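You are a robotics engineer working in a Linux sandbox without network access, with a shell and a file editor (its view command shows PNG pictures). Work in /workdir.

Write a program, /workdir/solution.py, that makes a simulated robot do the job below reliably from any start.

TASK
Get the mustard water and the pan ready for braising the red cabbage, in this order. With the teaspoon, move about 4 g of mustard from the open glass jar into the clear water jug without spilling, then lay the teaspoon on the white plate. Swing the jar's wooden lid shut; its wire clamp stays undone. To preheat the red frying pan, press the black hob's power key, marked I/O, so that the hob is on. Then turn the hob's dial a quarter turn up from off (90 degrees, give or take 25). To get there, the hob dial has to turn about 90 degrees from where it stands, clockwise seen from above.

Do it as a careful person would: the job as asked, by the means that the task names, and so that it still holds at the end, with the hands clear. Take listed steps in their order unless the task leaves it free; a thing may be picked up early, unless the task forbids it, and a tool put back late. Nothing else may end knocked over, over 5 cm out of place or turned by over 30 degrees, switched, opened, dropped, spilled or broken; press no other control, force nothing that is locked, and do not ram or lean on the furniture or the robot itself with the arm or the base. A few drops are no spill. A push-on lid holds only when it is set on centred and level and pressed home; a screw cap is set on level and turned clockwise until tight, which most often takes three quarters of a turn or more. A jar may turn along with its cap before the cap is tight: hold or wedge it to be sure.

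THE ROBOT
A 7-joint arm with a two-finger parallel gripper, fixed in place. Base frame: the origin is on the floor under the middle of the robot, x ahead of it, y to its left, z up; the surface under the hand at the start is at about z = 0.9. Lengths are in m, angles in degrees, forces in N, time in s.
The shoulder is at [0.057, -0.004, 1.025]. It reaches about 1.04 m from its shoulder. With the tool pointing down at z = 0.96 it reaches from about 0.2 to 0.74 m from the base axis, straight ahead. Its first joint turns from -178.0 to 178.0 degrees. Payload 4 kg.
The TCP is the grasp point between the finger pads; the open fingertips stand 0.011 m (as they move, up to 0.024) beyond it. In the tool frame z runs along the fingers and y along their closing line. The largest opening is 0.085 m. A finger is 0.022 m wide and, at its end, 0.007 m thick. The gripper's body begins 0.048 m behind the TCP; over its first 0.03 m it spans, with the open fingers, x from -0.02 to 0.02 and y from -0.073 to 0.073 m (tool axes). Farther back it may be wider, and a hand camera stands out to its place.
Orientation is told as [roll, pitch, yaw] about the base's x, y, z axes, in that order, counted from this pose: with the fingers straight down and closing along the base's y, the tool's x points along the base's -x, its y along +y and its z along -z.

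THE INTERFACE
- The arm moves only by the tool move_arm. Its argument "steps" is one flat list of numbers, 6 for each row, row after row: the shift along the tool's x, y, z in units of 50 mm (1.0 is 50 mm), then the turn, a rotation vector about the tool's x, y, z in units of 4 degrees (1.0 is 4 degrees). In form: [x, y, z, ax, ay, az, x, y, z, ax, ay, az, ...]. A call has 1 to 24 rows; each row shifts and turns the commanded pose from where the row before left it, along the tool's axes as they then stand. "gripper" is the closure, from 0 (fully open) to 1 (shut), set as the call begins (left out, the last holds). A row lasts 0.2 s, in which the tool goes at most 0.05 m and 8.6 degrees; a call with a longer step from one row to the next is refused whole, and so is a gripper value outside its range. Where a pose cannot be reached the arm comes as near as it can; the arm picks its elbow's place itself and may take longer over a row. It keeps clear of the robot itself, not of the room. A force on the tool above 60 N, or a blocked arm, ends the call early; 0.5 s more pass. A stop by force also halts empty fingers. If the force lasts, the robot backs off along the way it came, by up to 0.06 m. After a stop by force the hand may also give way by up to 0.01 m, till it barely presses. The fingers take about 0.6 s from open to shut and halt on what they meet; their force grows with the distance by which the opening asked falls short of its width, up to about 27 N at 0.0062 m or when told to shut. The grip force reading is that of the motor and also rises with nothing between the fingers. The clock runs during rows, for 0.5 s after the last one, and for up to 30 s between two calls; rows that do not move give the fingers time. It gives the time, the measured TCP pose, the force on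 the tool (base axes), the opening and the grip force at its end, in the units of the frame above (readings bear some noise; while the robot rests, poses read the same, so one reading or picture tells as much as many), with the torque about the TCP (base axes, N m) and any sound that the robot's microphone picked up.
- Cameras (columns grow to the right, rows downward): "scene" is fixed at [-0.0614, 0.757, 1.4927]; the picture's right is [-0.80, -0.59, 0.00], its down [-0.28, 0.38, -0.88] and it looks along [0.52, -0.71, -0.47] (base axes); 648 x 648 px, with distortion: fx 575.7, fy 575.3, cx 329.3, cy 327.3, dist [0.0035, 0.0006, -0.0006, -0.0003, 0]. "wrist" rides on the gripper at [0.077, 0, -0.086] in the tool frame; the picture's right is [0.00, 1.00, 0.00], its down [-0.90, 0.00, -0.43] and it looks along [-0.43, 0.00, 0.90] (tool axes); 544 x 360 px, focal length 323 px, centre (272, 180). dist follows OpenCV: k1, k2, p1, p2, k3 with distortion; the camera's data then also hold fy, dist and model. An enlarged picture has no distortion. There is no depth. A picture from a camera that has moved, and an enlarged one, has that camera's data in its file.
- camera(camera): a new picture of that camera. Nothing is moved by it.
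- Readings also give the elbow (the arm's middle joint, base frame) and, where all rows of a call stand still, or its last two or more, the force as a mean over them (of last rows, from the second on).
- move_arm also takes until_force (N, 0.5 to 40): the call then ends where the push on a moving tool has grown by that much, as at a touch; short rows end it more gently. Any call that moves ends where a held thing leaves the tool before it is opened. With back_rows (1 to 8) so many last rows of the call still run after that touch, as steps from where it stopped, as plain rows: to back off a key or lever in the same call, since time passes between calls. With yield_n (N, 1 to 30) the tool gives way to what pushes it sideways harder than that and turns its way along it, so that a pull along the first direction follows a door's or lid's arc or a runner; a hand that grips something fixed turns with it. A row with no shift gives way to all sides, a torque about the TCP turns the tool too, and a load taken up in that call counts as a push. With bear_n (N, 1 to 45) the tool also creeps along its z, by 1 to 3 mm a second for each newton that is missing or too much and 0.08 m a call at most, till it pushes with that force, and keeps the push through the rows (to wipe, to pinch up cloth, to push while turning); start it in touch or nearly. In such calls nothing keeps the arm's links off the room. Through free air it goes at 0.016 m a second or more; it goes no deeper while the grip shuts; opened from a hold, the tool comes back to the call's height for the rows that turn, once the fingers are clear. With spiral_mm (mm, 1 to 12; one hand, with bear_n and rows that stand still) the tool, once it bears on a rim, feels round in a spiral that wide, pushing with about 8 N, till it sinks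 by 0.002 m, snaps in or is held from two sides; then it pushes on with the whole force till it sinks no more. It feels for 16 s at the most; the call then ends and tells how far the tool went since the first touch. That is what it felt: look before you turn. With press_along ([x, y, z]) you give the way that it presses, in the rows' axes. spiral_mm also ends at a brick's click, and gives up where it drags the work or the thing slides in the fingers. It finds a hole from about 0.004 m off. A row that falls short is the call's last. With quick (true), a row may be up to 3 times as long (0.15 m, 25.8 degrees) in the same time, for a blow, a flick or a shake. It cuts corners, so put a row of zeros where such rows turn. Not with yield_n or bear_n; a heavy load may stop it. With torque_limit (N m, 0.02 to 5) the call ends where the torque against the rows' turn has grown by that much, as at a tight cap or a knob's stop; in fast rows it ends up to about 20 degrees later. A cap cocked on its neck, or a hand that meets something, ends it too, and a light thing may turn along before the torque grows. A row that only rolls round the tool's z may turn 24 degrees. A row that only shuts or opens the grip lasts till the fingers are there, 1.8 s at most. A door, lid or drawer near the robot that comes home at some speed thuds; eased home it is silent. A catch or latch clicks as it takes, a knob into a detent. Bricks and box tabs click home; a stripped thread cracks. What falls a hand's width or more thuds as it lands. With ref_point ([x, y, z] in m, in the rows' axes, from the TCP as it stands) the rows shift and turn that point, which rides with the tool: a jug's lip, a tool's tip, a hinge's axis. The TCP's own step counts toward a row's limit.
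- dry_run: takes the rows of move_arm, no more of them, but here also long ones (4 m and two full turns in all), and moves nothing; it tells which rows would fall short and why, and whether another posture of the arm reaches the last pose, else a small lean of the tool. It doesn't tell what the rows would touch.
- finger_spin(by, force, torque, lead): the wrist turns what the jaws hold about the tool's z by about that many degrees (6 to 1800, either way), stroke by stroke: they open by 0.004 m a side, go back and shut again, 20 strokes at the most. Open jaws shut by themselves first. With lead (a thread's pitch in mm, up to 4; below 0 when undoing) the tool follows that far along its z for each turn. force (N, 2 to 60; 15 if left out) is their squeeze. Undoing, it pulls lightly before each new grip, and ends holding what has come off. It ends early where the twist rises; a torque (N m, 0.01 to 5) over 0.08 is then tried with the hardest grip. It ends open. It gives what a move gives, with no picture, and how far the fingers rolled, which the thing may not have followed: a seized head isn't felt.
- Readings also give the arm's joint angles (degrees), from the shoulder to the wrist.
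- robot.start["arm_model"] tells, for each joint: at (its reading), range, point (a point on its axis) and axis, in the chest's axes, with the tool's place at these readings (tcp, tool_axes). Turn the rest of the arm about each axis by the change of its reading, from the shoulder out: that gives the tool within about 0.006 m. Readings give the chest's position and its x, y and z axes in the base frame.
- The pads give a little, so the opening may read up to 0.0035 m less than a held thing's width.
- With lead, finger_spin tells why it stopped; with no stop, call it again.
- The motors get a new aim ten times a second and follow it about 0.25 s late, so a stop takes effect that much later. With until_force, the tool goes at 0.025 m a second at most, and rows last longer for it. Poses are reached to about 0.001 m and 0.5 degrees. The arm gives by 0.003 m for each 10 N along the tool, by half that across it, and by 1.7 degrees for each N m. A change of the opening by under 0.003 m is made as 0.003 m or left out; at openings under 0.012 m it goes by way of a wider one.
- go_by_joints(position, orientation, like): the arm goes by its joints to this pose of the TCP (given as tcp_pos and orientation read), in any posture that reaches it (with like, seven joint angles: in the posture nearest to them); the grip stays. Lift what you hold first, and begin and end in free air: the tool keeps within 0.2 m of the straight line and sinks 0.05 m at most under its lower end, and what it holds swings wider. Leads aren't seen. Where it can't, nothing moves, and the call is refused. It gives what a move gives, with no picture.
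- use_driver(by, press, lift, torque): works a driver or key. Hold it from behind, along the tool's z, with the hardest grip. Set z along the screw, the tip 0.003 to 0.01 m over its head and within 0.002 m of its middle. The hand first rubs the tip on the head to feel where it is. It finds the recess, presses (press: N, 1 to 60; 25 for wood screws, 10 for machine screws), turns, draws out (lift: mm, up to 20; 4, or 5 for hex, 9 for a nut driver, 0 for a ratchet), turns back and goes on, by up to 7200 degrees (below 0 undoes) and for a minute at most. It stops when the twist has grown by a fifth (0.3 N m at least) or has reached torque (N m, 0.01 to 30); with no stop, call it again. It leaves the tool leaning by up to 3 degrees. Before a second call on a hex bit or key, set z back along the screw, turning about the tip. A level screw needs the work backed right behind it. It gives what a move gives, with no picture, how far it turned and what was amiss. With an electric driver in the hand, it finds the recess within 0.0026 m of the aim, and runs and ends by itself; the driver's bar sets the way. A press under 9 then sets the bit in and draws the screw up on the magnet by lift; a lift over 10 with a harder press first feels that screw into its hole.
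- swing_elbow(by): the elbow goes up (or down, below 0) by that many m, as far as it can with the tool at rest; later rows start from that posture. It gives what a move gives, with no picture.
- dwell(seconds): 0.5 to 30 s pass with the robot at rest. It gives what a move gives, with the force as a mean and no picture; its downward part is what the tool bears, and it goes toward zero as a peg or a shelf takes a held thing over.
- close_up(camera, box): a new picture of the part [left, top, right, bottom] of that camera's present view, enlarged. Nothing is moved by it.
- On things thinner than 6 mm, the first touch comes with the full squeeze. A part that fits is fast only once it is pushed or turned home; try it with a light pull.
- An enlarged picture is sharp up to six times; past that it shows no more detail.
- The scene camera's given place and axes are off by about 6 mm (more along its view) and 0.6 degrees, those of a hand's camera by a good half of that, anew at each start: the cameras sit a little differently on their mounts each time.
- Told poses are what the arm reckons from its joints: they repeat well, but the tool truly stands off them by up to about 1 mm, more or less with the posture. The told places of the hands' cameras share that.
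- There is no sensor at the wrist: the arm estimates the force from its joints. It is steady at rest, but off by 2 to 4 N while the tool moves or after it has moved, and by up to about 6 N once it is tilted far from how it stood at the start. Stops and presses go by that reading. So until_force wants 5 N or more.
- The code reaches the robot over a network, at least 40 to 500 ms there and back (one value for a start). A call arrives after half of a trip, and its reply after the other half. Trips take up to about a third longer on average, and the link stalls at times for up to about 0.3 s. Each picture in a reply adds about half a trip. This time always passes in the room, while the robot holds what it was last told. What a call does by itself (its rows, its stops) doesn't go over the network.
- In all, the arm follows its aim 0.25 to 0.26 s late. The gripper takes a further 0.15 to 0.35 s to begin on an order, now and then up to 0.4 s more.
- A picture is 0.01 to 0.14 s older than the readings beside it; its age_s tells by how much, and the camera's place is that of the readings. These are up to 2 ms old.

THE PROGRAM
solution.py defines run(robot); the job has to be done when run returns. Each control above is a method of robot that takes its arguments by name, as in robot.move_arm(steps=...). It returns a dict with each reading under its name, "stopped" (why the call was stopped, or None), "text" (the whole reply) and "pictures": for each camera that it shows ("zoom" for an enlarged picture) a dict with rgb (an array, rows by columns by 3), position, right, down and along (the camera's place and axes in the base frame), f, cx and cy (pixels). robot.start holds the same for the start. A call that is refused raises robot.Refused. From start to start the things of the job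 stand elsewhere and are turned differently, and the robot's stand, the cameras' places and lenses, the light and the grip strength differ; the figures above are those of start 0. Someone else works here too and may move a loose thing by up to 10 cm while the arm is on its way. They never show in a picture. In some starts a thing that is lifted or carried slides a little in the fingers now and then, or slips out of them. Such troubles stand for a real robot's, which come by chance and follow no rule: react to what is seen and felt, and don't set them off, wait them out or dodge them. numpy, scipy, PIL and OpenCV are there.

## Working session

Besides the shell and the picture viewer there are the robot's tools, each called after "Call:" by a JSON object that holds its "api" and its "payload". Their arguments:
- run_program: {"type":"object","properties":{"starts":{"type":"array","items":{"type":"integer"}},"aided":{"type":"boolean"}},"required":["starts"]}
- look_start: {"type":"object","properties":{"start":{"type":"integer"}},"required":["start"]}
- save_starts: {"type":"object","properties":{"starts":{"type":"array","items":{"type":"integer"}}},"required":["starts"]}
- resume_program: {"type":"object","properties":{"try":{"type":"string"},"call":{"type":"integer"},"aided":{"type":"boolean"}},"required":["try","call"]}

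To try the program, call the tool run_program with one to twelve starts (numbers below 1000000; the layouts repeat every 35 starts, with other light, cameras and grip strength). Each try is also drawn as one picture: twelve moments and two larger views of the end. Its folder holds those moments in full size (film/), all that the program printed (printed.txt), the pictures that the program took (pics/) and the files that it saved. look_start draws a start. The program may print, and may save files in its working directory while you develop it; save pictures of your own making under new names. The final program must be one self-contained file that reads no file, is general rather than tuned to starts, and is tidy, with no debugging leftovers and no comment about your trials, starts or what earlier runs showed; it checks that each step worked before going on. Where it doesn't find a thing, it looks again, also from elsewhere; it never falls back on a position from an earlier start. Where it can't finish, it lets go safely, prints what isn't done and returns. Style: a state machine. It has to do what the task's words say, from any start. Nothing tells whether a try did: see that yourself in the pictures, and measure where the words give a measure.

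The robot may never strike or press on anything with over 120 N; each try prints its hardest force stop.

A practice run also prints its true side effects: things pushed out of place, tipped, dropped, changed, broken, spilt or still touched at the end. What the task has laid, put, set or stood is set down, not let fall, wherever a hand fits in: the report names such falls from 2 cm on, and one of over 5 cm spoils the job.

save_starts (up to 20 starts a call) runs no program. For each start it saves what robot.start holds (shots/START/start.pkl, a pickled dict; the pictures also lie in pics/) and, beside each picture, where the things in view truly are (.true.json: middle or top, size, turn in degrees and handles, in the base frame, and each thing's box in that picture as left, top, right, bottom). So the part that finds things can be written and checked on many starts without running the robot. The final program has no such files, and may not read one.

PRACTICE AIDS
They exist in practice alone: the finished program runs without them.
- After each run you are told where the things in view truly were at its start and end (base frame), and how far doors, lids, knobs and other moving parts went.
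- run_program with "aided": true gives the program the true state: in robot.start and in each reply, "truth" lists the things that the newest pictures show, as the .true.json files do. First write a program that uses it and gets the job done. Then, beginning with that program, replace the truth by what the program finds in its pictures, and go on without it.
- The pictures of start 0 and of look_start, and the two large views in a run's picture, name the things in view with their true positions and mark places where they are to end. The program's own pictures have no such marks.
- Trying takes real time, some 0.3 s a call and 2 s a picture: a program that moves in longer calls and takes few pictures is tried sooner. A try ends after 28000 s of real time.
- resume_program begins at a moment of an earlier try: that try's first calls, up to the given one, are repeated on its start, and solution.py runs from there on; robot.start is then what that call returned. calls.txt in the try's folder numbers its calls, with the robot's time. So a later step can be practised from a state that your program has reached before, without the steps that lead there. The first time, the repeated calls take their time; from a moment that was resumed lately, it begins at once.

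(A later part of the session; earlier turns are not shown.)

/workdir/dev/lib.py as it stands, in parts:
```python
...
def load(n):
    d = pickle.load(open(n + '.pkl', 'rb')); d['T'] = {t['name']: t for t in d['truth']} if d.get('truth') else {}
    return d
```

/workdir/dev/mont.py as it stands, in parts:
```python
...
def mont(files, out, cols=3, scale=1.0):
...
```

```bash
cd /workdir; tail -16 runs/011_start8/log.txt | cut -c1-160; for s in 1 4 7 9 10; do echo == $s; grep -h "MOVED\|TROUBLE\|^stage" runs/011_start$s/log.txt | grep -v "wire\|lid"| cut -c1-120; grep -B1 "^slide" runs/011_start$s/log.txt | awk '/^[0-9]/{n=$1} /^slide/{print n,$0}' | python3 -c "
import sys,re
last=None
for l in sys.stdin:
    v=[float(x) for x in re.findall(r'-?\d+\.\d*',l.split('slide')[1])]
    if last is None or max(abs(a-b) for a,b in zip(v,last))>3.5: print(l.split()[0],[round(x) for x in v])
    last=v
"; done
```

```text
  t 65.5 [0.2297 0.4677 0.9559] q [53.7, 32.5, -26.5, 82.9, 14.8, 67.9, 67.8] w 0.0259 F [2.5, -3.6, 0.4]  
  t 67.5 [0.2294 0.4682 1.1101] q [55.7, 28.0, -26.6, 60.7, 12.1, 93.5, 71.2] w 0.0853 F [0.9, 0.2, -1.8]  
  t 71.3 [0.2131 0.4409 1.1424] q [53.0, 3.5, -18.5, 90.8, 1.1, 60.5, -0.7] w 0.0853 F [1.9, -2.2, -2.6]  
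15_spoon {'centre': [0.224, 0.471, 0.907], 'yaw': 150.0, 'tilt': 1}
16_spoon_z {'centre': [0.224, 0.471, 0.907], 'yaw': 150.0, 'tilt': 1}
ease 1.0 [ 37.2548  48.3198   0.      88.0206 -53.6657  82.4977 140.0453]
  t 76.9 [0.2513 0.4549 0.9634] q [24.3, 46.7, -22.1, 86.2, -41.3, 76.2, 127.2] w 0.0853 F [-0.6, -1.7, -0.9]  
17_hover {'centre': [0.224, 0.471, 0.907], 'yaw': 150.0, 'tilt': 1}
  t 79.0 [0.2505 0.4556 0.9299] q [24.3, 50.1, -22.3, 87.4, -41.0, 73.1, 130.3] w 0.0259 F [0.3, -2.2, -0.6]  
  t 81.1 [0.2503 0.4555 0.9213] q [24.2, 51.0, -22.4, 87.6, -40.8, 72.4, 130.9] w 0.0259 F [-0.5, -2.7, 0.3] stopped in row 7: the force on the tool changed by 
touch [-0.     -0.0003 -0.0015]
  t 82.3 [0.2504 0.4555 0.9234] q [24.2, 50.8, -22.5, 87.6, -40.8, 72.5, 130.7] w 0.0259 F [-1.2, -2.4, -1.5]  
  t 84.5 [0.2504 0.4555 0.9234] q [24.2, 50.8, -22.5, 87.6, -40.8, 72.5, 130.7] w 0.0072 F [-1.1, -2.2, -1.6]  
18_gripped {'centre': [0.224, 0.471, 0.907], 'yaw': 150.0, 'tilt': 1}
hold [0.0264 0.0002 0.075 ] 0.0072
  t 86.3 [0.2508 0.4557 0.9725] q [23.6, 46.2, -23.6, 85.9, -40.8, 76.5, 125.9] w 0.0 F [-1.0, -2.6, -0.1] stopped in row 5: the held thing left the tool; the c
== 1
stage [0.3244 0.4271 0.9096] 22.0 -> (np.float64(0.9061979988834462), array([0.3651, 0.4176, 0.9096]), -30)
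MOVED clip-top mustard jar [0.65, 0.351, 0.957] [0.646, 0.35, 0.957] -76.0 -71.0
MOVED heap of mustard [0.595, 0.293, 0.927] [0.595, 0.301, 0.927] None None
MOVED little mustard dish [0.595, 0.293, 0.918] [0.596, 0.301, 0.918] -93.0 48.0
MOVED clip-top mustard jar [0.646, 0.35, 0.957] [0.641, 0.347, 0.957] -71.0 -68.0
MOVED red cabbage shred [0.913, -0.009, 0.954] [0.904, 0.01, 0.945] -123.0 176.0
MOVED red cabbage shred [0.904, 0.01, 0.945] [0.891, 0.038, 0.954] 176.0 126.0
MOVED red cabbage shred [0.891, 0.038, 0.954] [0.917, -0.01, 0.947] 126.0 32.0
MOVED red cabbage shred [0.917, -0.01, 0.947] [0.908, -0.003, 0.921] 32.0 -35.0
MOVED red cabbage shred [0.908, -0.003, 0.921] [0.901, 0.027, 0.938] -35.0 108.0
MOVED red cabbage shred [0.901, 0.027, 0.938] [0.913, -0.009, 0.954] 108.0 -123.0
19_lifted [0, 0, 0, 0, 0, 0]
28_before_jar_z [-6, 0, -3, 0, 2, 0]
30_dipped [-10, -1, -4, 0, 3, 0]
== 4
stage [0.3762 0.6014 0.9096] 148.0 -> (np.float64(0.882), array([0.3762, 0.6014, 0.9096]), 30)
19_lifted [0, 0, 1, 0, 0, 0]
21_before_jar_z [-1, -2, 5, 0, -5, 0]
24_scooped [0, -1, -5, 0, 7, 1]
28_before_jar_z [-1, -1, 5, 0, -5, 1]
31_scooped [0, -1, -5, 0, 6, 1]
35_before_jar_z [-1, 0, 3, 0, -4, 0]
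38_scooped [0, -1, -4, 0, 6, 0]
== 7
stage [0.2406 0.394  0.9096] 85.0 -> (np.float64(0.8006164151276324), array([0.3941, 0.3779, 0.9096]), 130)
MOVED heap of mustard [0.593, 0.295, 0.927] [0.591, 0.29, 0.927] None None
MOVED little mustard dish [0.592, 0.295, 0.918] [0.592, 0.29, 0.918] 168.0 -38.0
MOVED red cabbage shred [0.913, -0.009, 0.954] [0.904, 0.01, 0.945] -123.0 176.0
MOVED red cabbage shred [0.904, 0.01, 0.945] [0.891, 0.038, 0.954] 176.0 126.0
MOVED red cabbage shred [0.891, 0.038, 0.954] [0.917, -0.01, 0.947] 126.0 32.0
MOVED red cabbage shred [0.917, -0.01, 0.947] [0.908, -0.003, 0.921] 32.0 -35.0
MOVED red cabbage shred [0.908, -0.003, 0.921] [0.901, 0.027, 0.938] -35.0 108.0
MOVED red cabbage shred [0.901, 0.027, 0.938] [0.913, -0.009, 0.954] 108.0 -123.0
19_lifted [0, -2, 0, 0, 1, -1]
== 9
stage [0.4065 0.396  0.9096] 96.00000000000001 -> (np.float64(0.884), array([0.4065, 0.396 , 0.9096]), -20)
TROUBLE the arm did not get there: stopped in row 5: the held thing left the tool; the commanded pose is now the measure
stage [0.4069 0.3942 0.91  ] 89.00000000000001 -> (np.float64(0.891), array([0.4069, 0.3942, 0.91  ]), -20)
SPOON MOVED
stage [0.4219 0.4872 0.91  ] 89.00000000000001 -> (np.float64(0.921), array([0.4219, 0.4872, 0.91  ]), 10)
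MOVED heap of mustard [0.595, 0.293, 0.927] [0.596, 0.303, 0.927] None None
MOVED little mustard dish [0.595, 0.293, 0.918] [0.596, 0.304, 0.918] -93.0 100.0
MOVED little mustard dish [0.596, 0.304, 0.918] [0.598, 0.299, 0.918] 100.0 -113.0
MOVED red cabbage shred [0.904, 0.01, 0.945] [0.891, 0.038, 0.954] 176.0 126.0
MOVED red cabbage shred [0.891, 0.038, 0.954] [0.917, -0.01, 0.947] 126.0 32.0
MOVED red cabbage shred [0.917, -0.01, 0.947] [0.901, 0.027, 0.938] 32.0 108.0
MOVED red cabbage shred [0.901, 0.027, 0.938] [0.909, 0.016, 0.936] 108.0 66.0
MOVED red cabbage shred [0.909, 0.016, 0.936] [0.892, 0.054, 0.939] 66.0 -121.0
26_lifted [-1, 0, 0, 0, 0, 0]
28_before_jar_z [0, 1, 3, 0, -4, 0]
31_scooped [0, 1, -4, 0, 5, 0]
== 10
stage [0.3469 0.4019 0.9096] 142.0 -> (np.float64(0.8220000000000001), array([0.3469, 0.4019, 0.9096]), -40)
MOVED clip-top mustard jar [0.649, 0.351, 0.957] [0.642, 0.346, 0.957] -74.0 -67.0
MOVED red cabbage shred [0.928, -0.009, 0.953] [0.914, 0.027, 0.943] 112.0 160.0
MOVED red cabbage shred [0.914, 0.027, 0.943] [0.925, 0.078, 0.959] 160.0 -137.0
19_lifted [0, 1, 0, 0, 0, 0]
28_before_jar_z [-5, 1, -3, -1, 2, 1]
35_before_jar_z [-12, 1, -5, -1, 5, 1]
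36_over_jar [-17, 1, -7, -1, 7, 1]
```

```bash
cd /workdir; grep -B4 -A3 TROUBLE runs/011_start9/log.txt | cut -c1-140; grep -B3 -A1 "SPOON MOVED" runs/011_start9/log.txt | cut -c1-140; python3 - <<'E'
import glob,cv2,sys
sys.path.insert(0,'dev'); from mont import mont
ims=[]
for k in ('level','puddle'):
  for s in (1,4,7,9,10):
    for f in sorted(glob.glob(f'runs/011_start{s}/*_{k}.png')):
        im=cv2.imread(f)[30:290,152:392].copy(); cv2.putText(im,str(s),(5,20),0,0.7,(255,0,0),2); ims.append(im)
mont(ims,'view/a.png',6,1)
E
```

```text
  t 45.9 [0.4065 0.3963 0.9257] q [28.3, 40.6, -37.1, 78.9, 24.7, 68.9, 28.5] w 0.0068 F [0.0, -1.4, 1.0]  
  t 47.2 [0.4065 0.3964 0.9412] q [28.2, 39.7, -37.4, 77.4, 24.1, 71.0, 29.1] w 0.0068 F [-0.4, -0.9, -0.4]  
13_picked {'centre': [0.406, 0.401, 0.922], 'yaw': 96.0, 'tilt': 0}
  t 49.0 [0.4065 0.3968 0.9409] q [31.8, 37.9, -29.9, 77.6, 18.7, 69.6, 3.6] w 0.0 F [-0.9, 0.2, 1.2] stopped in row 5: the held thing left 
TROUBLE the arm did not get there: stopped in row 5: the held thing left the tool; the commanded pose is now the measured one
  t 51.4 [0.4066 0.3966 0.9409] q [31.9, 37.9, -29.9, 77.6, 18.7, 69.6, 3.6] w 0.0258 F [-0.8, -0.1, 1.3]  
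  t 53.4 [0.4063 0.3959 1.1104] q [34.9, 33.6, -30.3, 52.3, 15.9, 97.7, 7.9] w 0.0851 F [-0.6, -0.4, 1.0]  
  t 55.5 [0.3852 0.3764 1.1429] q [23.3, 8.6, -30.6, 86.3, 6.9, 60.7, -5.4] w 0.0851 F [2.6, 0.6, 1.5]  
stage [0.4069 0.3942 0.91  ] 89.00000000000001 -> (np.float64(0.891), array([0.4069, 0.3942, 0.91  ]), -20)
  t 60.1 [0.4062 0.3943 0.961 ] q [29.9, 37.5, -34.0, 75.8, 20.7, 73.0, 24.7] w 0.0851 F [0.7, -0.9, 0.5]  
16_pick {'centre': [0.422, 0.492, 0.907], 'yaw': 89.0, 'tilt': 5}
SPOON MOVED
  t 62.3 [0.4063 0.3939 1.1109] q [33.1, 33.8, -34.3, 52.9, 18.3, 97.8, 29.0] w 0.0851 F [0.1, -0.5, -0.2]  
```

View /workdir/view/a.png

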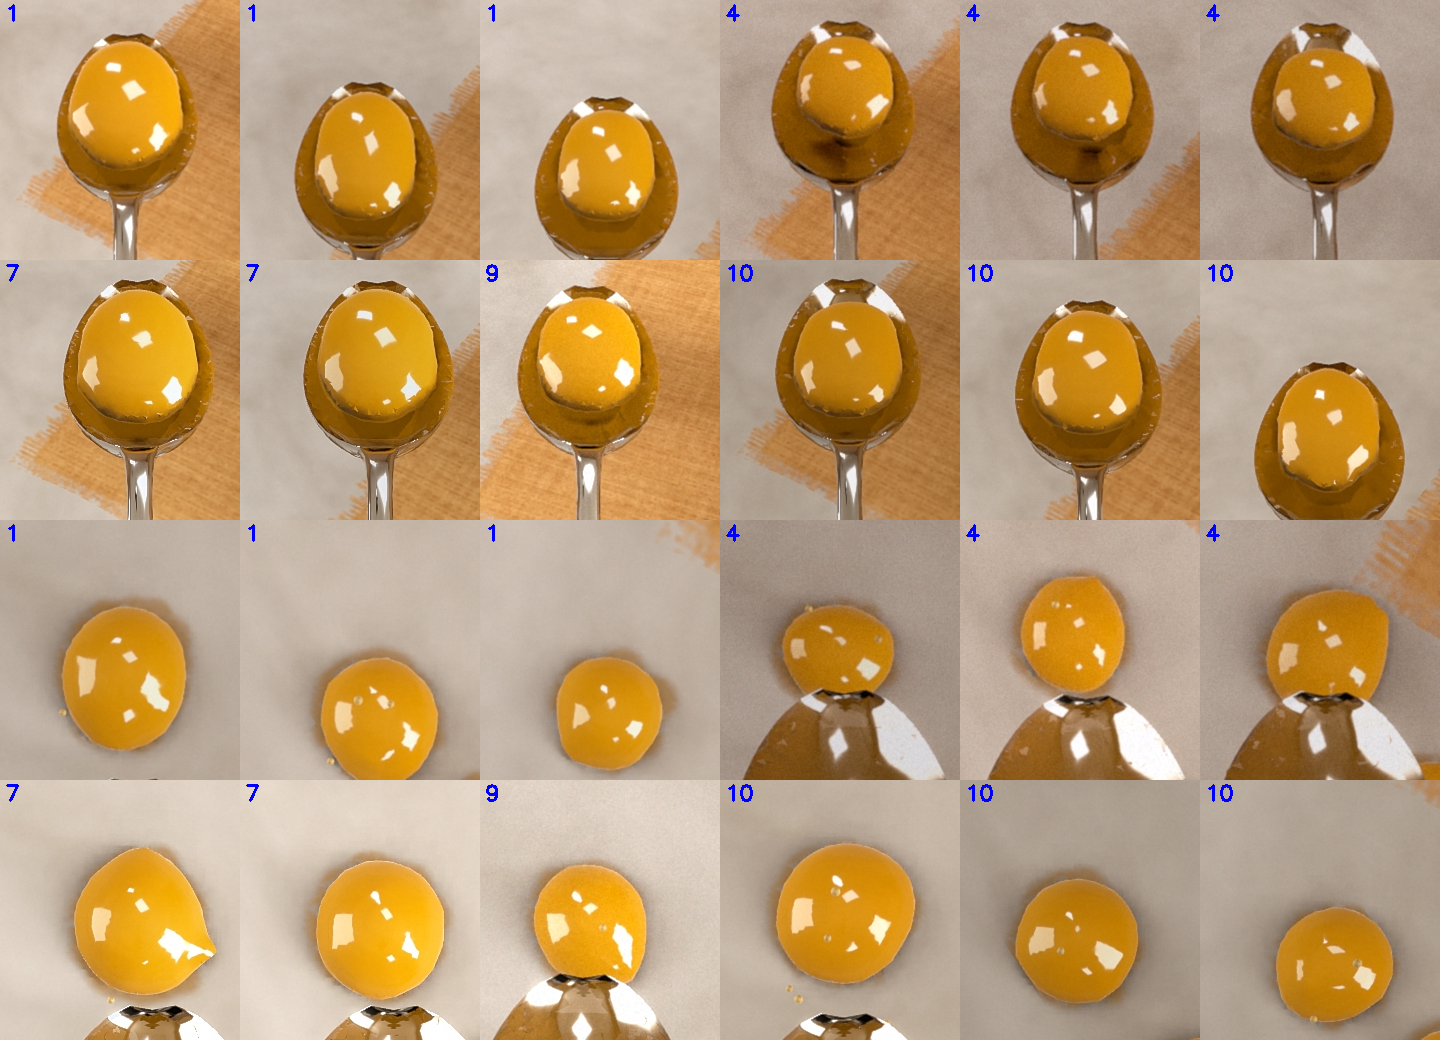

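```bash
cd /workdir; ls runs/011_start10/film; python3 - <<'E'
import glob,cv2,sys
sys.path.insert(0,'dev'); from mont import mont
ims=[]
for s,i in ((10,0),(4,2),(7,0),(9,0)):
  for k in ('over_jar','dipped','scooped','level'):
    f=sorted(glob.glob(f'runs/011_start{s}/*_{k}.png'))[i]
    im=cv2.imread(f)[10:300,122:422].copy(); cv2.putText(im,str(s),(5,20),0,0.7,(255,0,0),2); ims.append(im)
mont(ims,'view/a.png',4,1)
E
```

```text
00_0s.png
01_23s.png
02_42s.png
03_61s.png
04_83s.png
05_105s.png
06_122s.png
07_148s.png
08_177s.png
09_211s.png
10_250s.png
11_288s.png
```

View /workdir/view/a.png

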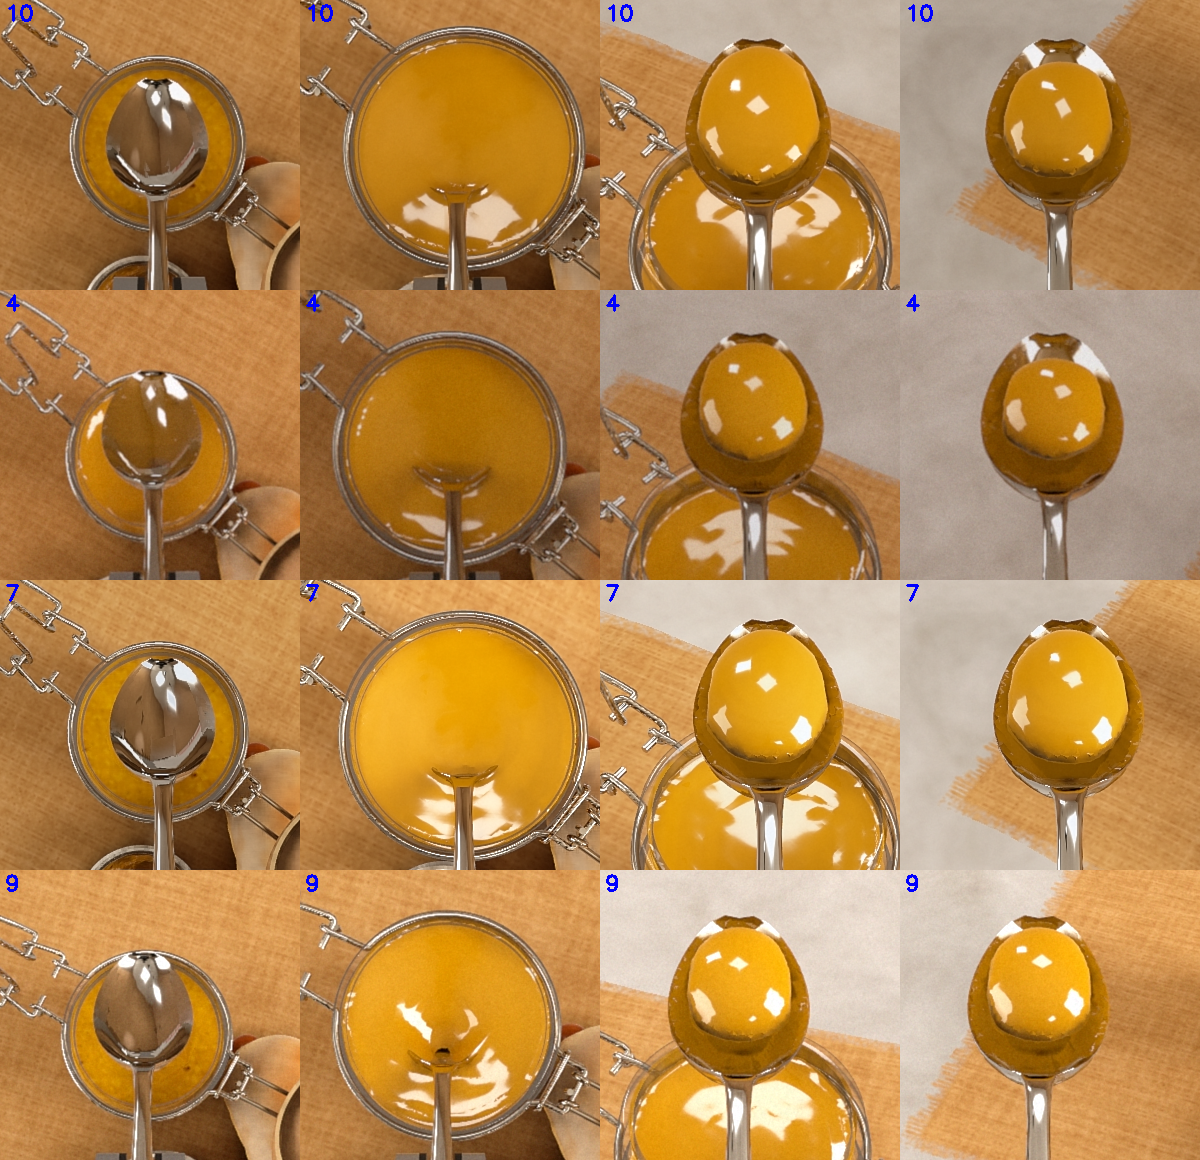

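```bash
cd /workdir; cat > /tmp/c.py <<'E'
import pickle,glob,numpy as np,cv2,sys
sys.path.insert(0,'dev'); from mont import mont
d=pickle.load(open('runs/011_start7/09_jar_z.pkl','rb')); e=pickle.load(open('runs/011_start7/08_jar.pkl','rb'))
for k in d['pic']:
    if k!='rgb': print(k,d['pic'][k],e['pic'].get(k))
print(e['R'].T@(np.array(e['pic']['position'])-e['p']), e['R'].T@np.c_[e['pic']['right'],e['pic']['down'],e['pic']['along']])
ims=[]
for s in (1,4,7,9):
    im=cv2.imread(f'runs/011_start{s}/07_jug.png')[200:360,0:200]
    im=(255*(im/255.)**0.6).astype(np.uint8)
    ims.append(cv2.resize(im,None,fx=3.5,fy=3.5,interpolation=cv2.INTER_CUBIC))
mont(ims,'view/a.png',2,1)
E
python3 /tmp/c.py
```

```text
position [0.651  0.349  1.2625] [0.651  0.3491 1.2625]
right [ 0.5064 -0.8624 -0.0023] [ 0.5064 -0.8624 -0.0022]
down [-8.624e-01 -5.064e-01  6.000e-04] [-8.624e-01 -5.064e-01  5.000e-04]
along [-0.0017  0.0016 -1.    ] [-0.0016  0.0015 -1.    ]
f 559.8 323.4
cx 277.2 272.0
cy 178.3 180.0
age_s 0.044 0.041
[ 0.076371    0.00046514 -0.08688535] [[-0.00218554 -0.90244803 -0.43106826]
 [ 1.00008641 -0.00137208 -0.00210451]
 [ 0.00139499 -0.43099959  0.90231953]]
```

View /workdir/view/a.png

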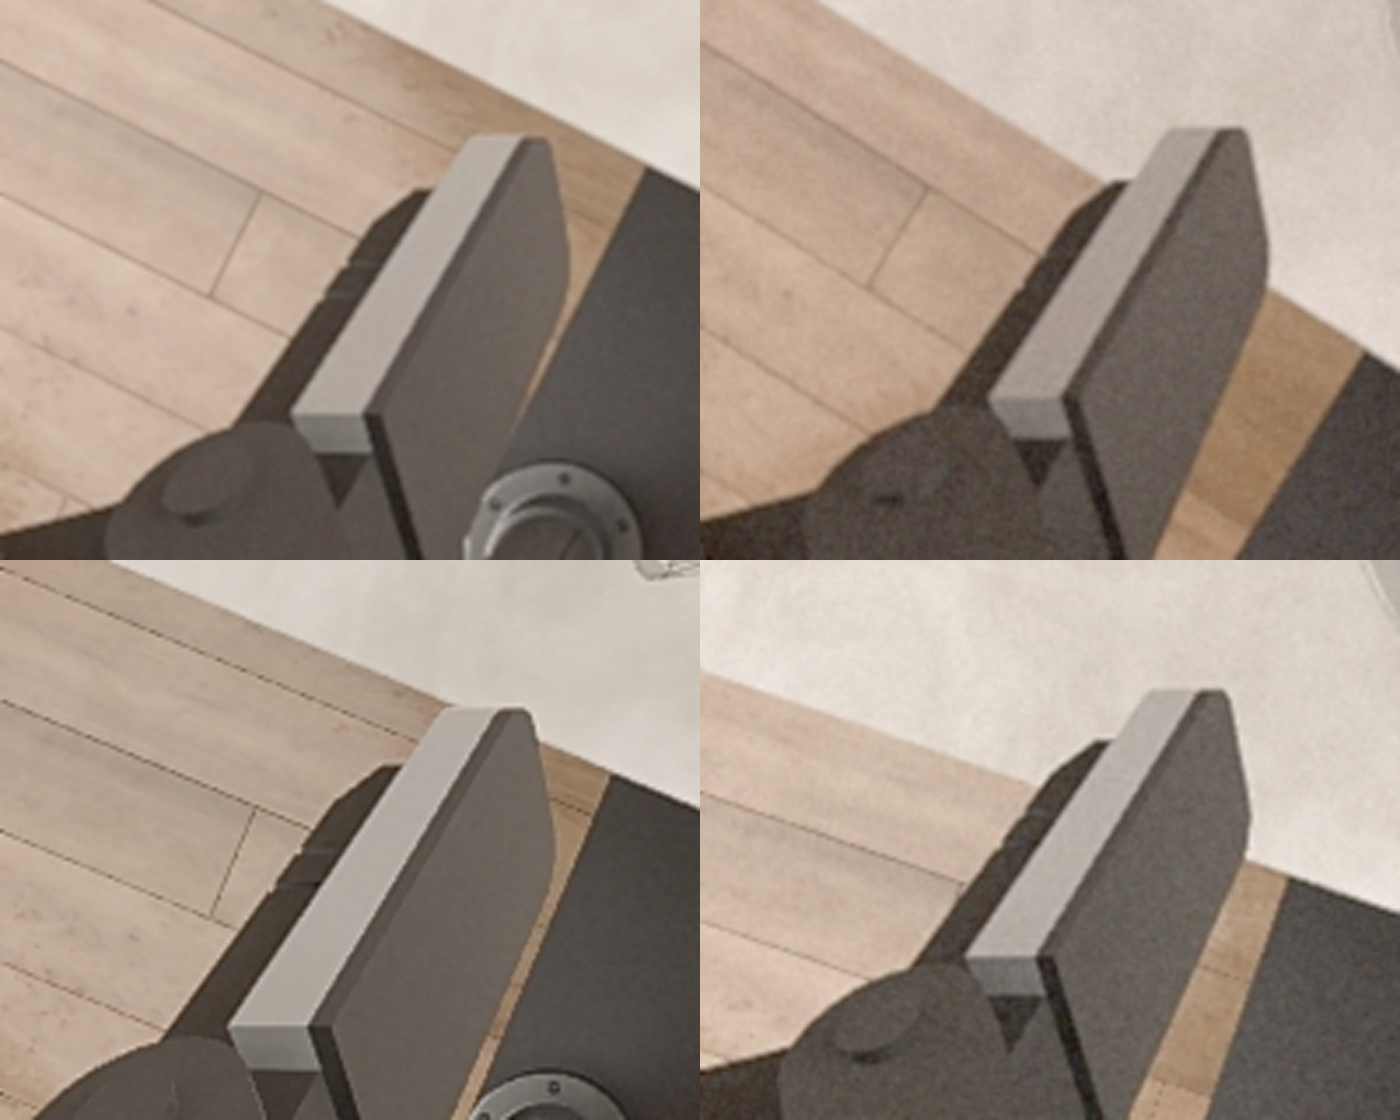

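```bash
cd /workdir && ls -la . src dev runs | head -120 && cat src/base.py
```

```text
.:
total 64
drwxr-xr-x  9 agent agent  4096 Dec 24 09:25 .
drwxr-xr-x 22 root  root   4096 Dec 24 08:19 ..
drwxr-xr-x  2 agent agent  4096 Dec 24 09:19 dev
drwxr-xr-x  2 agent agent  4096 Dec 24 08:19 pics
drwxr-xr-x 31 agent agent  4096 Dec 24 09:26 runs
drwxr-xr-x 22 agent agent  4096 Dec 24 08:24 shots
-rw-r--r--  1 agent agent 27878 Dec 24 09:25 solution.py
drwxr-xr-x  2 agent agent  4096 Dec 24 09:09 src
drwxr-xr-x  3 agent agent  4096 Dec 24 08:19 start0
drwxr-xr-x  2 agent agent  4096 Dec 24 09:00 view

dev:
total 80
drwxr-xr-x 2 agent agent  4096 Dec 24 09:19 .
drwxr-xr-x 9 agent agent  4096 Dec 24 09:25 ..
-rw-r--r-- 1 agent agent 14164 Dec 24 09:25 a1.py
-rw-r--r-- 1 agent agent  1061 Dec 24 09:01 clear.py
-rw-r--r-- 1 agent agent  1023 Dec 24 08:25 e1.py
-rw-r--r-- 1 agent agent  1332 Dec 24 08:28 e2.py
-rw-r--r-- 1 agent agent  1412 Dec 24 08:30 e3.py
-rw-r--r-- 1 agent agent   580 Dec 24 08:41 e4.py
-rw-r--r-- 1 agent agent  1222 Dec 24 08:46 e5.py
-rw-r--r-- 1 agent agent  2199 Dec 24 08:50 e6.py
-rw-r--r-- 1 agent agent  1389 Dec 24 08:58 e7.py
-rw-r--r-- 1 agent agent  1611 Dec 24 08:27 kin.py
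-rw-r--r-- 1 agent agent  6308 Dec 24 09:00 lib.py
-rw-r--r-- 1 agent agent   250 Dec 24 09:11 m1.py
-rw-r--r-- 1 agent agent   651 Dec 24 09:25 m2.py
-rw-r--r-- 1 agent agent   628 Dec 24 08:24 mont.py

runs:
total 124
drwxr-xr-x 31 agent agent 4096 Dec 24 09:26 .
drwxr-xr-x  9 agent agent 4096 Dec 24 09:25 ..
drwxr-xr-x  4 agent agent 4096 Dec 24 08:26 002_start0
drwxr-xr-x  4 agent agent 4096 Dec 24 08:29 003_start1
drwxr-xr-x  4 agent agent 4096 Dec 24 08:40 004_start1
drwxr-xr-x  3 agent agent 4096 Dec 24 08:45 005_start1
drwxr-xr-x  4 agent agent 4096 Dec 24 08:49 006_start1
drwxr-xr-x  4 agent agent 4096 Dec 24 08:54 007_start2
drwxr-xr-x  4 agent agent 4096 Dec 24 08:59 008_start0
drwxr-xr-x  4 agent agent 4096 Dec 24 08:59 008_start1
drwxr-xr-x  4 agent agent 4096 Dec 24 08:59 008_start10
drwxr-xr-x  4 agent agent 4096 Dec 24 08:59 008_start11
drwxr-xr-x  4 agent agent 4096 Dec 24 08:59 008_start12
drwxr-xr-x  4 agent agent 4096 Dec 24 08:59 008_start13
drwxr-xr-x  4 agent agent 4096 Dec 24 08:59 008_start17
drwxr-xr-x  4 agent agent 4096 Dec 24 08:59 008_start3
drwxr-xr-x  4 agent agent 4096 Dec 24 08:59 008_start5
drwxr-xr-x  4 agent agent 4096 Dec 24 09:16 009_start0
drwxr-xr-x  4 agent agent 4096 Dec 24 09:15 009_start3
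drwxr-xr-x  4 agent agent 4096 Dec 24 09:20 010_start1
drwxr-xr-x  4 agent agent 4096 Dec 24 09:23 010_start2
drwxr-xr-x  4 agent agent 4096 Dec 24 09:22 010_start3
drwxr-xr-x  4 agent agent 4096 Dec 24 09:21 010_start4
drwxr-xr-x  4 agent agent 4096 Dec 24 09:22 010_start5
drwxr-xr-x  4 agent agent 4096 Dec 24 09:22 010_start6
drwxr-xr-x  4 agent agent 4096 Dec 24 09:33 011_start1
drwxr-xr-x  4 agent agent 4096 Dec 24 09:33 011_start10
drwxr-xr-x  4 agent agent 4096 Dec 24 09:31 011_start4
drwxr-xr-x  4 agent agent 4096 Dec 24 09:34 011_start7
drwxr-xr-x  4 agent agent 4096 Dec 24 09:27 011_start8
drwxr-xr-x  4 agent agent 4096 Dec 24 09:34 011_start9

src:
total 24
drwxr-xr-x 2 agent agent  4096 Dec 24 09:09 .
drwxr-xr-x 9 agent agent  4096 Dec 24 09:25 ..
-rw-r--r-- 1 agent agent 13063 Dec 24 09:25 base.py
"""Mustard into the water jug, teaspoon onto the plate, jar lid shut, hob on, dial a quarter turn up.

A state machine (class Job) drives the arm. Every thing is found with the wrist camera and is looked at again right
before it is touched. Lengths are in metres and angles in degrees, in the base frame, unless a comment says otherwise.
"""
from collections import Counter, namedtuple

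import cv2
import numpy as np
from scipy import ndimage
from scipy.spatial.transform import Rotation

MM = 0.001
COUNTER = 0.9


class Trouble(Exception):
    """A step did not go as it should."""


# ---------------------------------------------------------------------------------------------------------- geometry

def vec(*values):
    return np.array(values, float)


UP = vec(0, 0, 1)
ORIGIN = vec(0, 0, 0)


def turn(axis, angle):
    return Rotation.from_euler(axis, angle, degrees=True).as_matrix()


def heading(angle):
    return vec(np.cos(np.radians(angle)), np.sin(np.radians(angle)), 0)


def angle_of(direction):
    return np.degrees(np.arctan2(direction[1], direction[0]))


def wrap(angle):
    return (angle + 180) % 360 - 180


def angle_between(R0, R1):
    return np.degrees(Rotation.from_matrix(R0.T @ R1).magnitude())


def at_height(point, z):
    return vec(point[0], point[1], z)


def apart(a, b):
    """Distance between two points, seen from above."""
    return np.hypot(a[0] - b[0], a[1] - b[1])


class Pose(namedtuple('Pose', 'p R')):
    """A place and the axes (as columns) of a frame."""

    def __matmul__(self, other):
        return Pose(self.p + self.R @ other.p, self.R @ other.R)

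    def inverse(self):
        return Pose(-self.R.T @ self.p, self.R.T)

    def apply(self, points):
        return points @ self.R.T + self.p

    def shifted(self, by):
        return Pose(self.p + by, self.R)

    @property
    def yaw(self):
        """Where the frame's x axis points, seen from above."""
        return angle_of(self.R[:, 0])


def lying(point, yaw, pitch=0):
    """An upright frame whose x axis points to yaw and dips by pitch."""
    return Pose(np.asarray(point, float), turn('z', yaw) @ turn('y', pitch))


def hand(part, point, yaw, lean):
    """The tool pose that has part (tool frame) at point, the fingers leaning toward yaw and the camera above them."""
    R = turn('z', yaw) @ turn('y', -lean) @ turn('x', 180)
    return Pose(point - R @ part, R)


# ----------------------------------------------------------------------------------------------------------- the arm

SHOULDER = vec(0.06, 0, 1.025)
UPPER_ARM, FOREARM, WRIST_TO_TCP = 0.421, 0.314, 0.31
STRETCH = 0.72                                   # the farthest that the wrist is sent from the shoulder
MAST = (vec(-0.05, 0.17, 1.6), 0.05)             # top and radius of the mast on the robot's stand
JOINT_ROOM = vec(25, 15, 25, 12, 25, 12, 25)     # so far from its ends a joint is at ease
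TOOL_DOWN = np.diag([-1.0, 1.0, -1.0])
FINGERTIP = vec(0, 0, 0.024)                     # tool frame, fingers nearly shut
LOWER_CORNER = vec(-0.011, 0, 0.024)
LENS = vec(0.077, 0, -0.086)
LENS_TILT = 25.5
TRAVEL_HEIGHT = 1.11                             # here the fingertips pass over all that stands within reach

# Balls (tool frame; radius) that cover the fingers, the gripper, the camera and the last link.
TOOL_BALLS = [((0, 0, 0.01), 0.03), ((0, 0, -0.05), 0.06), ((0, 0, -0.1), 0.06), ((0.077, 0, -0.086), 0.045),
              ((0, 0, -0.15), 0.048), ((0, 0, -0.2), 0.048), ((0, 0, -0.25), 0.048), ((0, 0, -0.31), 0.055)]


def bearing(point):
    return angle_of(point - SHOULDER)


def posture(tool):
    """Joint angles that give a tool pose with the elbow up."""
    span = tool.p - WRIST_TO_TCP * tool.R[:, 2] - SHOULDER
    bend = np.arccos(np.clip((span @ span - UPPER_ARM ** 2 - FOREARM ** 2) / (2 * UPPER_ARM * FOREARM), -1, 1))
    droop = np.arctan2(FOREARM * np.sin(bend), UPPER_ARM + FOREARM * np.cos(bend))
    bend, lift = np.degrees(bend), np.degrees(np.arctan2(np.hypot(*span[:2]), span[2]) - droop)
    forearm = lying(ORIGIN, angle_of(span), lift + bend).R
    a, b, c = Rotation.from_matrix(forearm.T @ tool.R @ turn('z', 180)).as_euler('ZYZ', degrees=True)
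    return vec(angle_of(span), lift, 0, bend, -a, b, -c)


def overhead(tool, z):
    """The pose raised to at least z, and drawn in toward the robot as far as the arm's reach asks for."""
    tool = Pose(at_height(tool.p, max(z, tool.p[2])), tool.R)
    span = tool.p - WRIST_TO_TCP * tool.R[:, 2] - SHOULDER
    excess = np.hypot(*span[:2]) - np.sqrt(max(STRETCH ** 2 - span[2] ** 2, 0))
    return tool.shifted(-max(excess, 0) * heading(angle_of(span)))


class Chain:
    """The arm's joints and links, to foresee where a move will take them."""

    def __init__(self, start):
        model = start['arm_model']
        chest = Pose(np.array(start['chest position']), np.array(start['chest axes']).T)
        self.zero = np.array(model['at'])
        self.low, self.high = np.array(model['range']).T
        self.points = chest.apply(np.array(model['point']))
        self.axes = np.array(model['axis']) @ chest.R.T
        self.tool = chest @ Pose(np.array(model['tcp']), np.array(model['tool_axes']).T)

    def place(self, joints):
        """The tool's pose, and a point and the direction of each joint's axis."""
        turns = Rotation.from_rotvec(self.axes * (joints - self.zero)[:, None], degrees=True).as_matrix()
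        link, points, axes = Pose(ORIGIN, np.eye(3)), [], []
        for point, axis, R in zip(self.points, self.axes, turns):
            points.append(link.apply(point))
            axes.append(link.R @ axis)
            link = link @ Pose(point - R @ point, R)
        return link @ self.tool, np.array(points), np.array(axes)

    def track(self, joints, poses):
        """The joint angles at each pose, when the joints always move as little as they can."""
        postures = []
        for pose in poses:
            for _ in range(2):
                tool, points, axes = self.place(joints)
                miss = np.r_[pose.p - tool.p, Rotation.from_matrix(pose.R @ tool.R.T).as_rotvec()]
                J = np.r_[np.cross(axes, tool.p - points).T, axes.T]
                joints = joints + np.degrees(J.T @ np.linalg.solve(J @ J.T + 1e-5 * np.eye(6), miss))
            postures.append(joints)
        return postures

    def ease(self, joints, obstacles=()):
        """Room to the joints' ends and to obstacles (top, radius): 1 is ample, below 0 there is none."""
        tool, points, _ = self.place(joints)
        margins = [(np.minimum(joints - self.low, self.high - joints) / JOINT_ROOM).min() - 0.3, (joints[3] - 18) / 20]
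        links = np.vstack([np.linspace(points[1], points[3], 6), np.linspace(points[3], points[5], 6)])
        centres = np.vstack([tool.apply(np.array([ball for ball, _ in TOOL_BALLS])), links])
        radii = np.r_[[radius for _, radius in TOOL_BALLS], np.full(len(links), 0.05)]
        margins.append((links[:, 2].min() - COUNTER - 0.09) / 0.03)
        for top, radius in [MAST, *obstacles]:
            aside = np.maximum(np.linalg.norm(centres[:, :2] - top[:2], axis=1) - radius, 0)
            margins.append((np.hypot(aside, np.maximum(centres[:, 2] - top[2], 0)) - radii).min() / 0.03)
        return min(1.0, *margins)


def divide(length, step):
    return int(np.ceil(abs(length) / step))


def straight(start, end, step, spin, pivot=ORIGIN):
    """Poses, one to a row, that take the point pivot (tool frame) along a straight line."""
    a, b = start.apply(pivot), end.apply(pivot)
    twist = Rotation.from_matrix(start.R.T @ end.R).as_rotvec()
    rows = max(1, divide(np.linalg.norm(b - a) + np.linalg.norm(twist) * np.linalg.norm(pivot), step),
               divide(np.degrees(np.linalg.norm(twist)), spin))
    shares = np.arange(1, rows + 1) / rows
    axes = [start.R @ Rotation.from_rotvec(twist * share).as_matrix() for share in shares]
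    return [Pose(a + (b - a) * share - R @ pivot, R) for share, R in zip(shares, axes)]


def around(start, end, step, spin, pivot, roll):
    """Poses that swing the point pivot around the first joint; roll is the last joint's angle at the start."""
    def polar(pose, near):
        point = pose.apply(pivot)
        yaw = angle_of(pose.R[:, 1]) + 90
        offset = near + wrap(yaw - bearing(point) - near)
        return vec(apart(point, SHOULDER), bearing(point), point[2], offset), turn('z', -yaw) @ pose.R

    (a, lean_a), (b, lean_b) = polar(start, roll), polar(end, 0)
    twist = Rotation.from_matrix(lean_a.T @ lean_b).as_rotvec()

    def pose_at(share):
        radius, swing, z, offset = a + (b - a) * share
        R = turn('z', swing + offset) @ lean_a @ Rotation.from_rotvec(twist * share).as_matrix()
        return Pose(at_height(SHOULDER + radius * heading(swing), z) - R @ pivot, R)

    probes = [pose_at(share) for share in np.linspace(0, 1, 11)]
    rows = max(max(divide(10 * np.linalg.norm(u.p - v.p), step), divide(10 * angle_between(u.R, v.R), spin), 1)
               for u, v in zip(probes, probes[1:]))
    return [pose_at(row / rows) for row in range(1, rows + 1)]


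class Arm:
    """The robot's moves, told as poses in the base frame."""

    ROWS = 24

    def __init__(self, robot):
        self.robot = robot
        self.chain = Chain(robot.start)
        self.note(robot.start)

    def note(self, reply):
        R = Rotation.from_euler('xyz', reply['orientation'], degrees=True).as_matrix() @ TOOL_DOWN
        self.pose = Pose(np.array(reply['tcp_pos'], float), R)
        self.width, self.joints = reply['width'], np.array(reply['joint angles'])
        self.stopped, self.text = reply['stopped'], reply['text']

    def steps(self, poses):
        moves = [a.inverse() @ b for a, b in zip([self.pose, *poses], poses)]
        rows = [np.r_[move.p / 0.05, Rotation.from_matrix(move.R).as_rotvec(degrees=True) / 4] for move in moves]
        return np.concatenate(rows).tolist()

    def is_at(self, pose, within, degrees):
        return np.linalg.norm(self.pose.p - pose.p) < within and angle_between(self.pose.R, pose.R) < degrees

    def follow(self, poses, **options):
        """Run through the poses, 0.2 s each."""
        for first in range(0, len(poses), self.ROWS):
            part = poses[first:first + self.ROWS]
            self.note(self.robot.move_arm(steps=self.steps(part), **options))
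            if self.stopped or not self.is_at(part[-1], 8 * MM, 1.8):
                raise Trouble('the arm did not get there: %s' % (self.stopped or 'it fell short'))

    def move(self, pose, step=0.035, spin=6.5, pivot=ORIGIN, **options):
        self.follow(straight(self.pose, pose, step, spin, pivot) + [pose], **options)

    def settle(self, pose):
        """Take out what is left of the error after a move."""
        if not self.is_at(pose, 0.5 * MM, 0.4):
            self.move(pose)

    def ease(self, pose, obstacles=()):
        return self.chain.ease(posture(pose), obstacles)

    def ease_along(self, poses, joints=None):
        return min(map(self.chain.ease, self.chain.track(self.joints if joints is None else joints, poses)))

    def way_to(self, pose, step=0.04, spin=6.5, pivot=ORIGIN):
        return around(self.pose, pose, step, spin, pivot, self.joints[6])

    def rise(self, z=TRAVEL_HEIGHT, **options):
        if self.pose.p[2] < z - 5 * MM:
            self.move(overhead(self.pose, z), **options)

    def go_by_joints(self, pose):
        orientation = Rotation.from_matrix(pose.R @ TOOL_DOWN).as_euler('xyz', degrees=True)
        self.note(self.robot.go_by_joints(position=pose.p.tolist(), orientation=orientation.tolist(),
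                                          like=posture(pose).tolist()))
        if self.stopped:
            raise Trouble('the arm did not get there: %s' % self.stopped)

    def travel(self, pose, hanging=0.0, pivot=ORIGIN):
        """Go over the things and down to pose; by the joints where the direct way would leave the arm ill placed."""
        height = TRAVEL_HEIGHT + hanging
        self.rise(height)
        above = overhead(pose, height)
        poses = self.way_to(above, pivot=pivot) + straight(above, pose, 0.03, 6)
        postures = self.chain.track(self.joints, poses)
        if min(map(self.chain.ease, postures)) > -0.1 and np.abs(postures[-1] - posture(pose)).max() < 40:
            self.follow(poses + [pose])
            return
        self.rise(height + 0.05)
        self.go_by_joints(overhead(pose, height + 0.05))
        self.move(pose, step=0.03)

    def touch(self, way, force=6):
        """Go slowly along way until the tool meets something; tell whether it did."""
        poses = straight(self.pose, self.pose.shifted(way), max(2.5 * MM, np.linalg.norm(way) / 23), 1)
        self.note(self.robot.move_arm(steps=self.steps(poses), until_force=force))
        return bool(self.stopped)

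    def grip(self, closure, rows=5):
        self.note(self.robot.move_arm(steps=[0.0] * 6 * rows, gripper=closure))

    def wait(self, seconds):
        self.note(self.robot.dwell(seconds=seconds))
```

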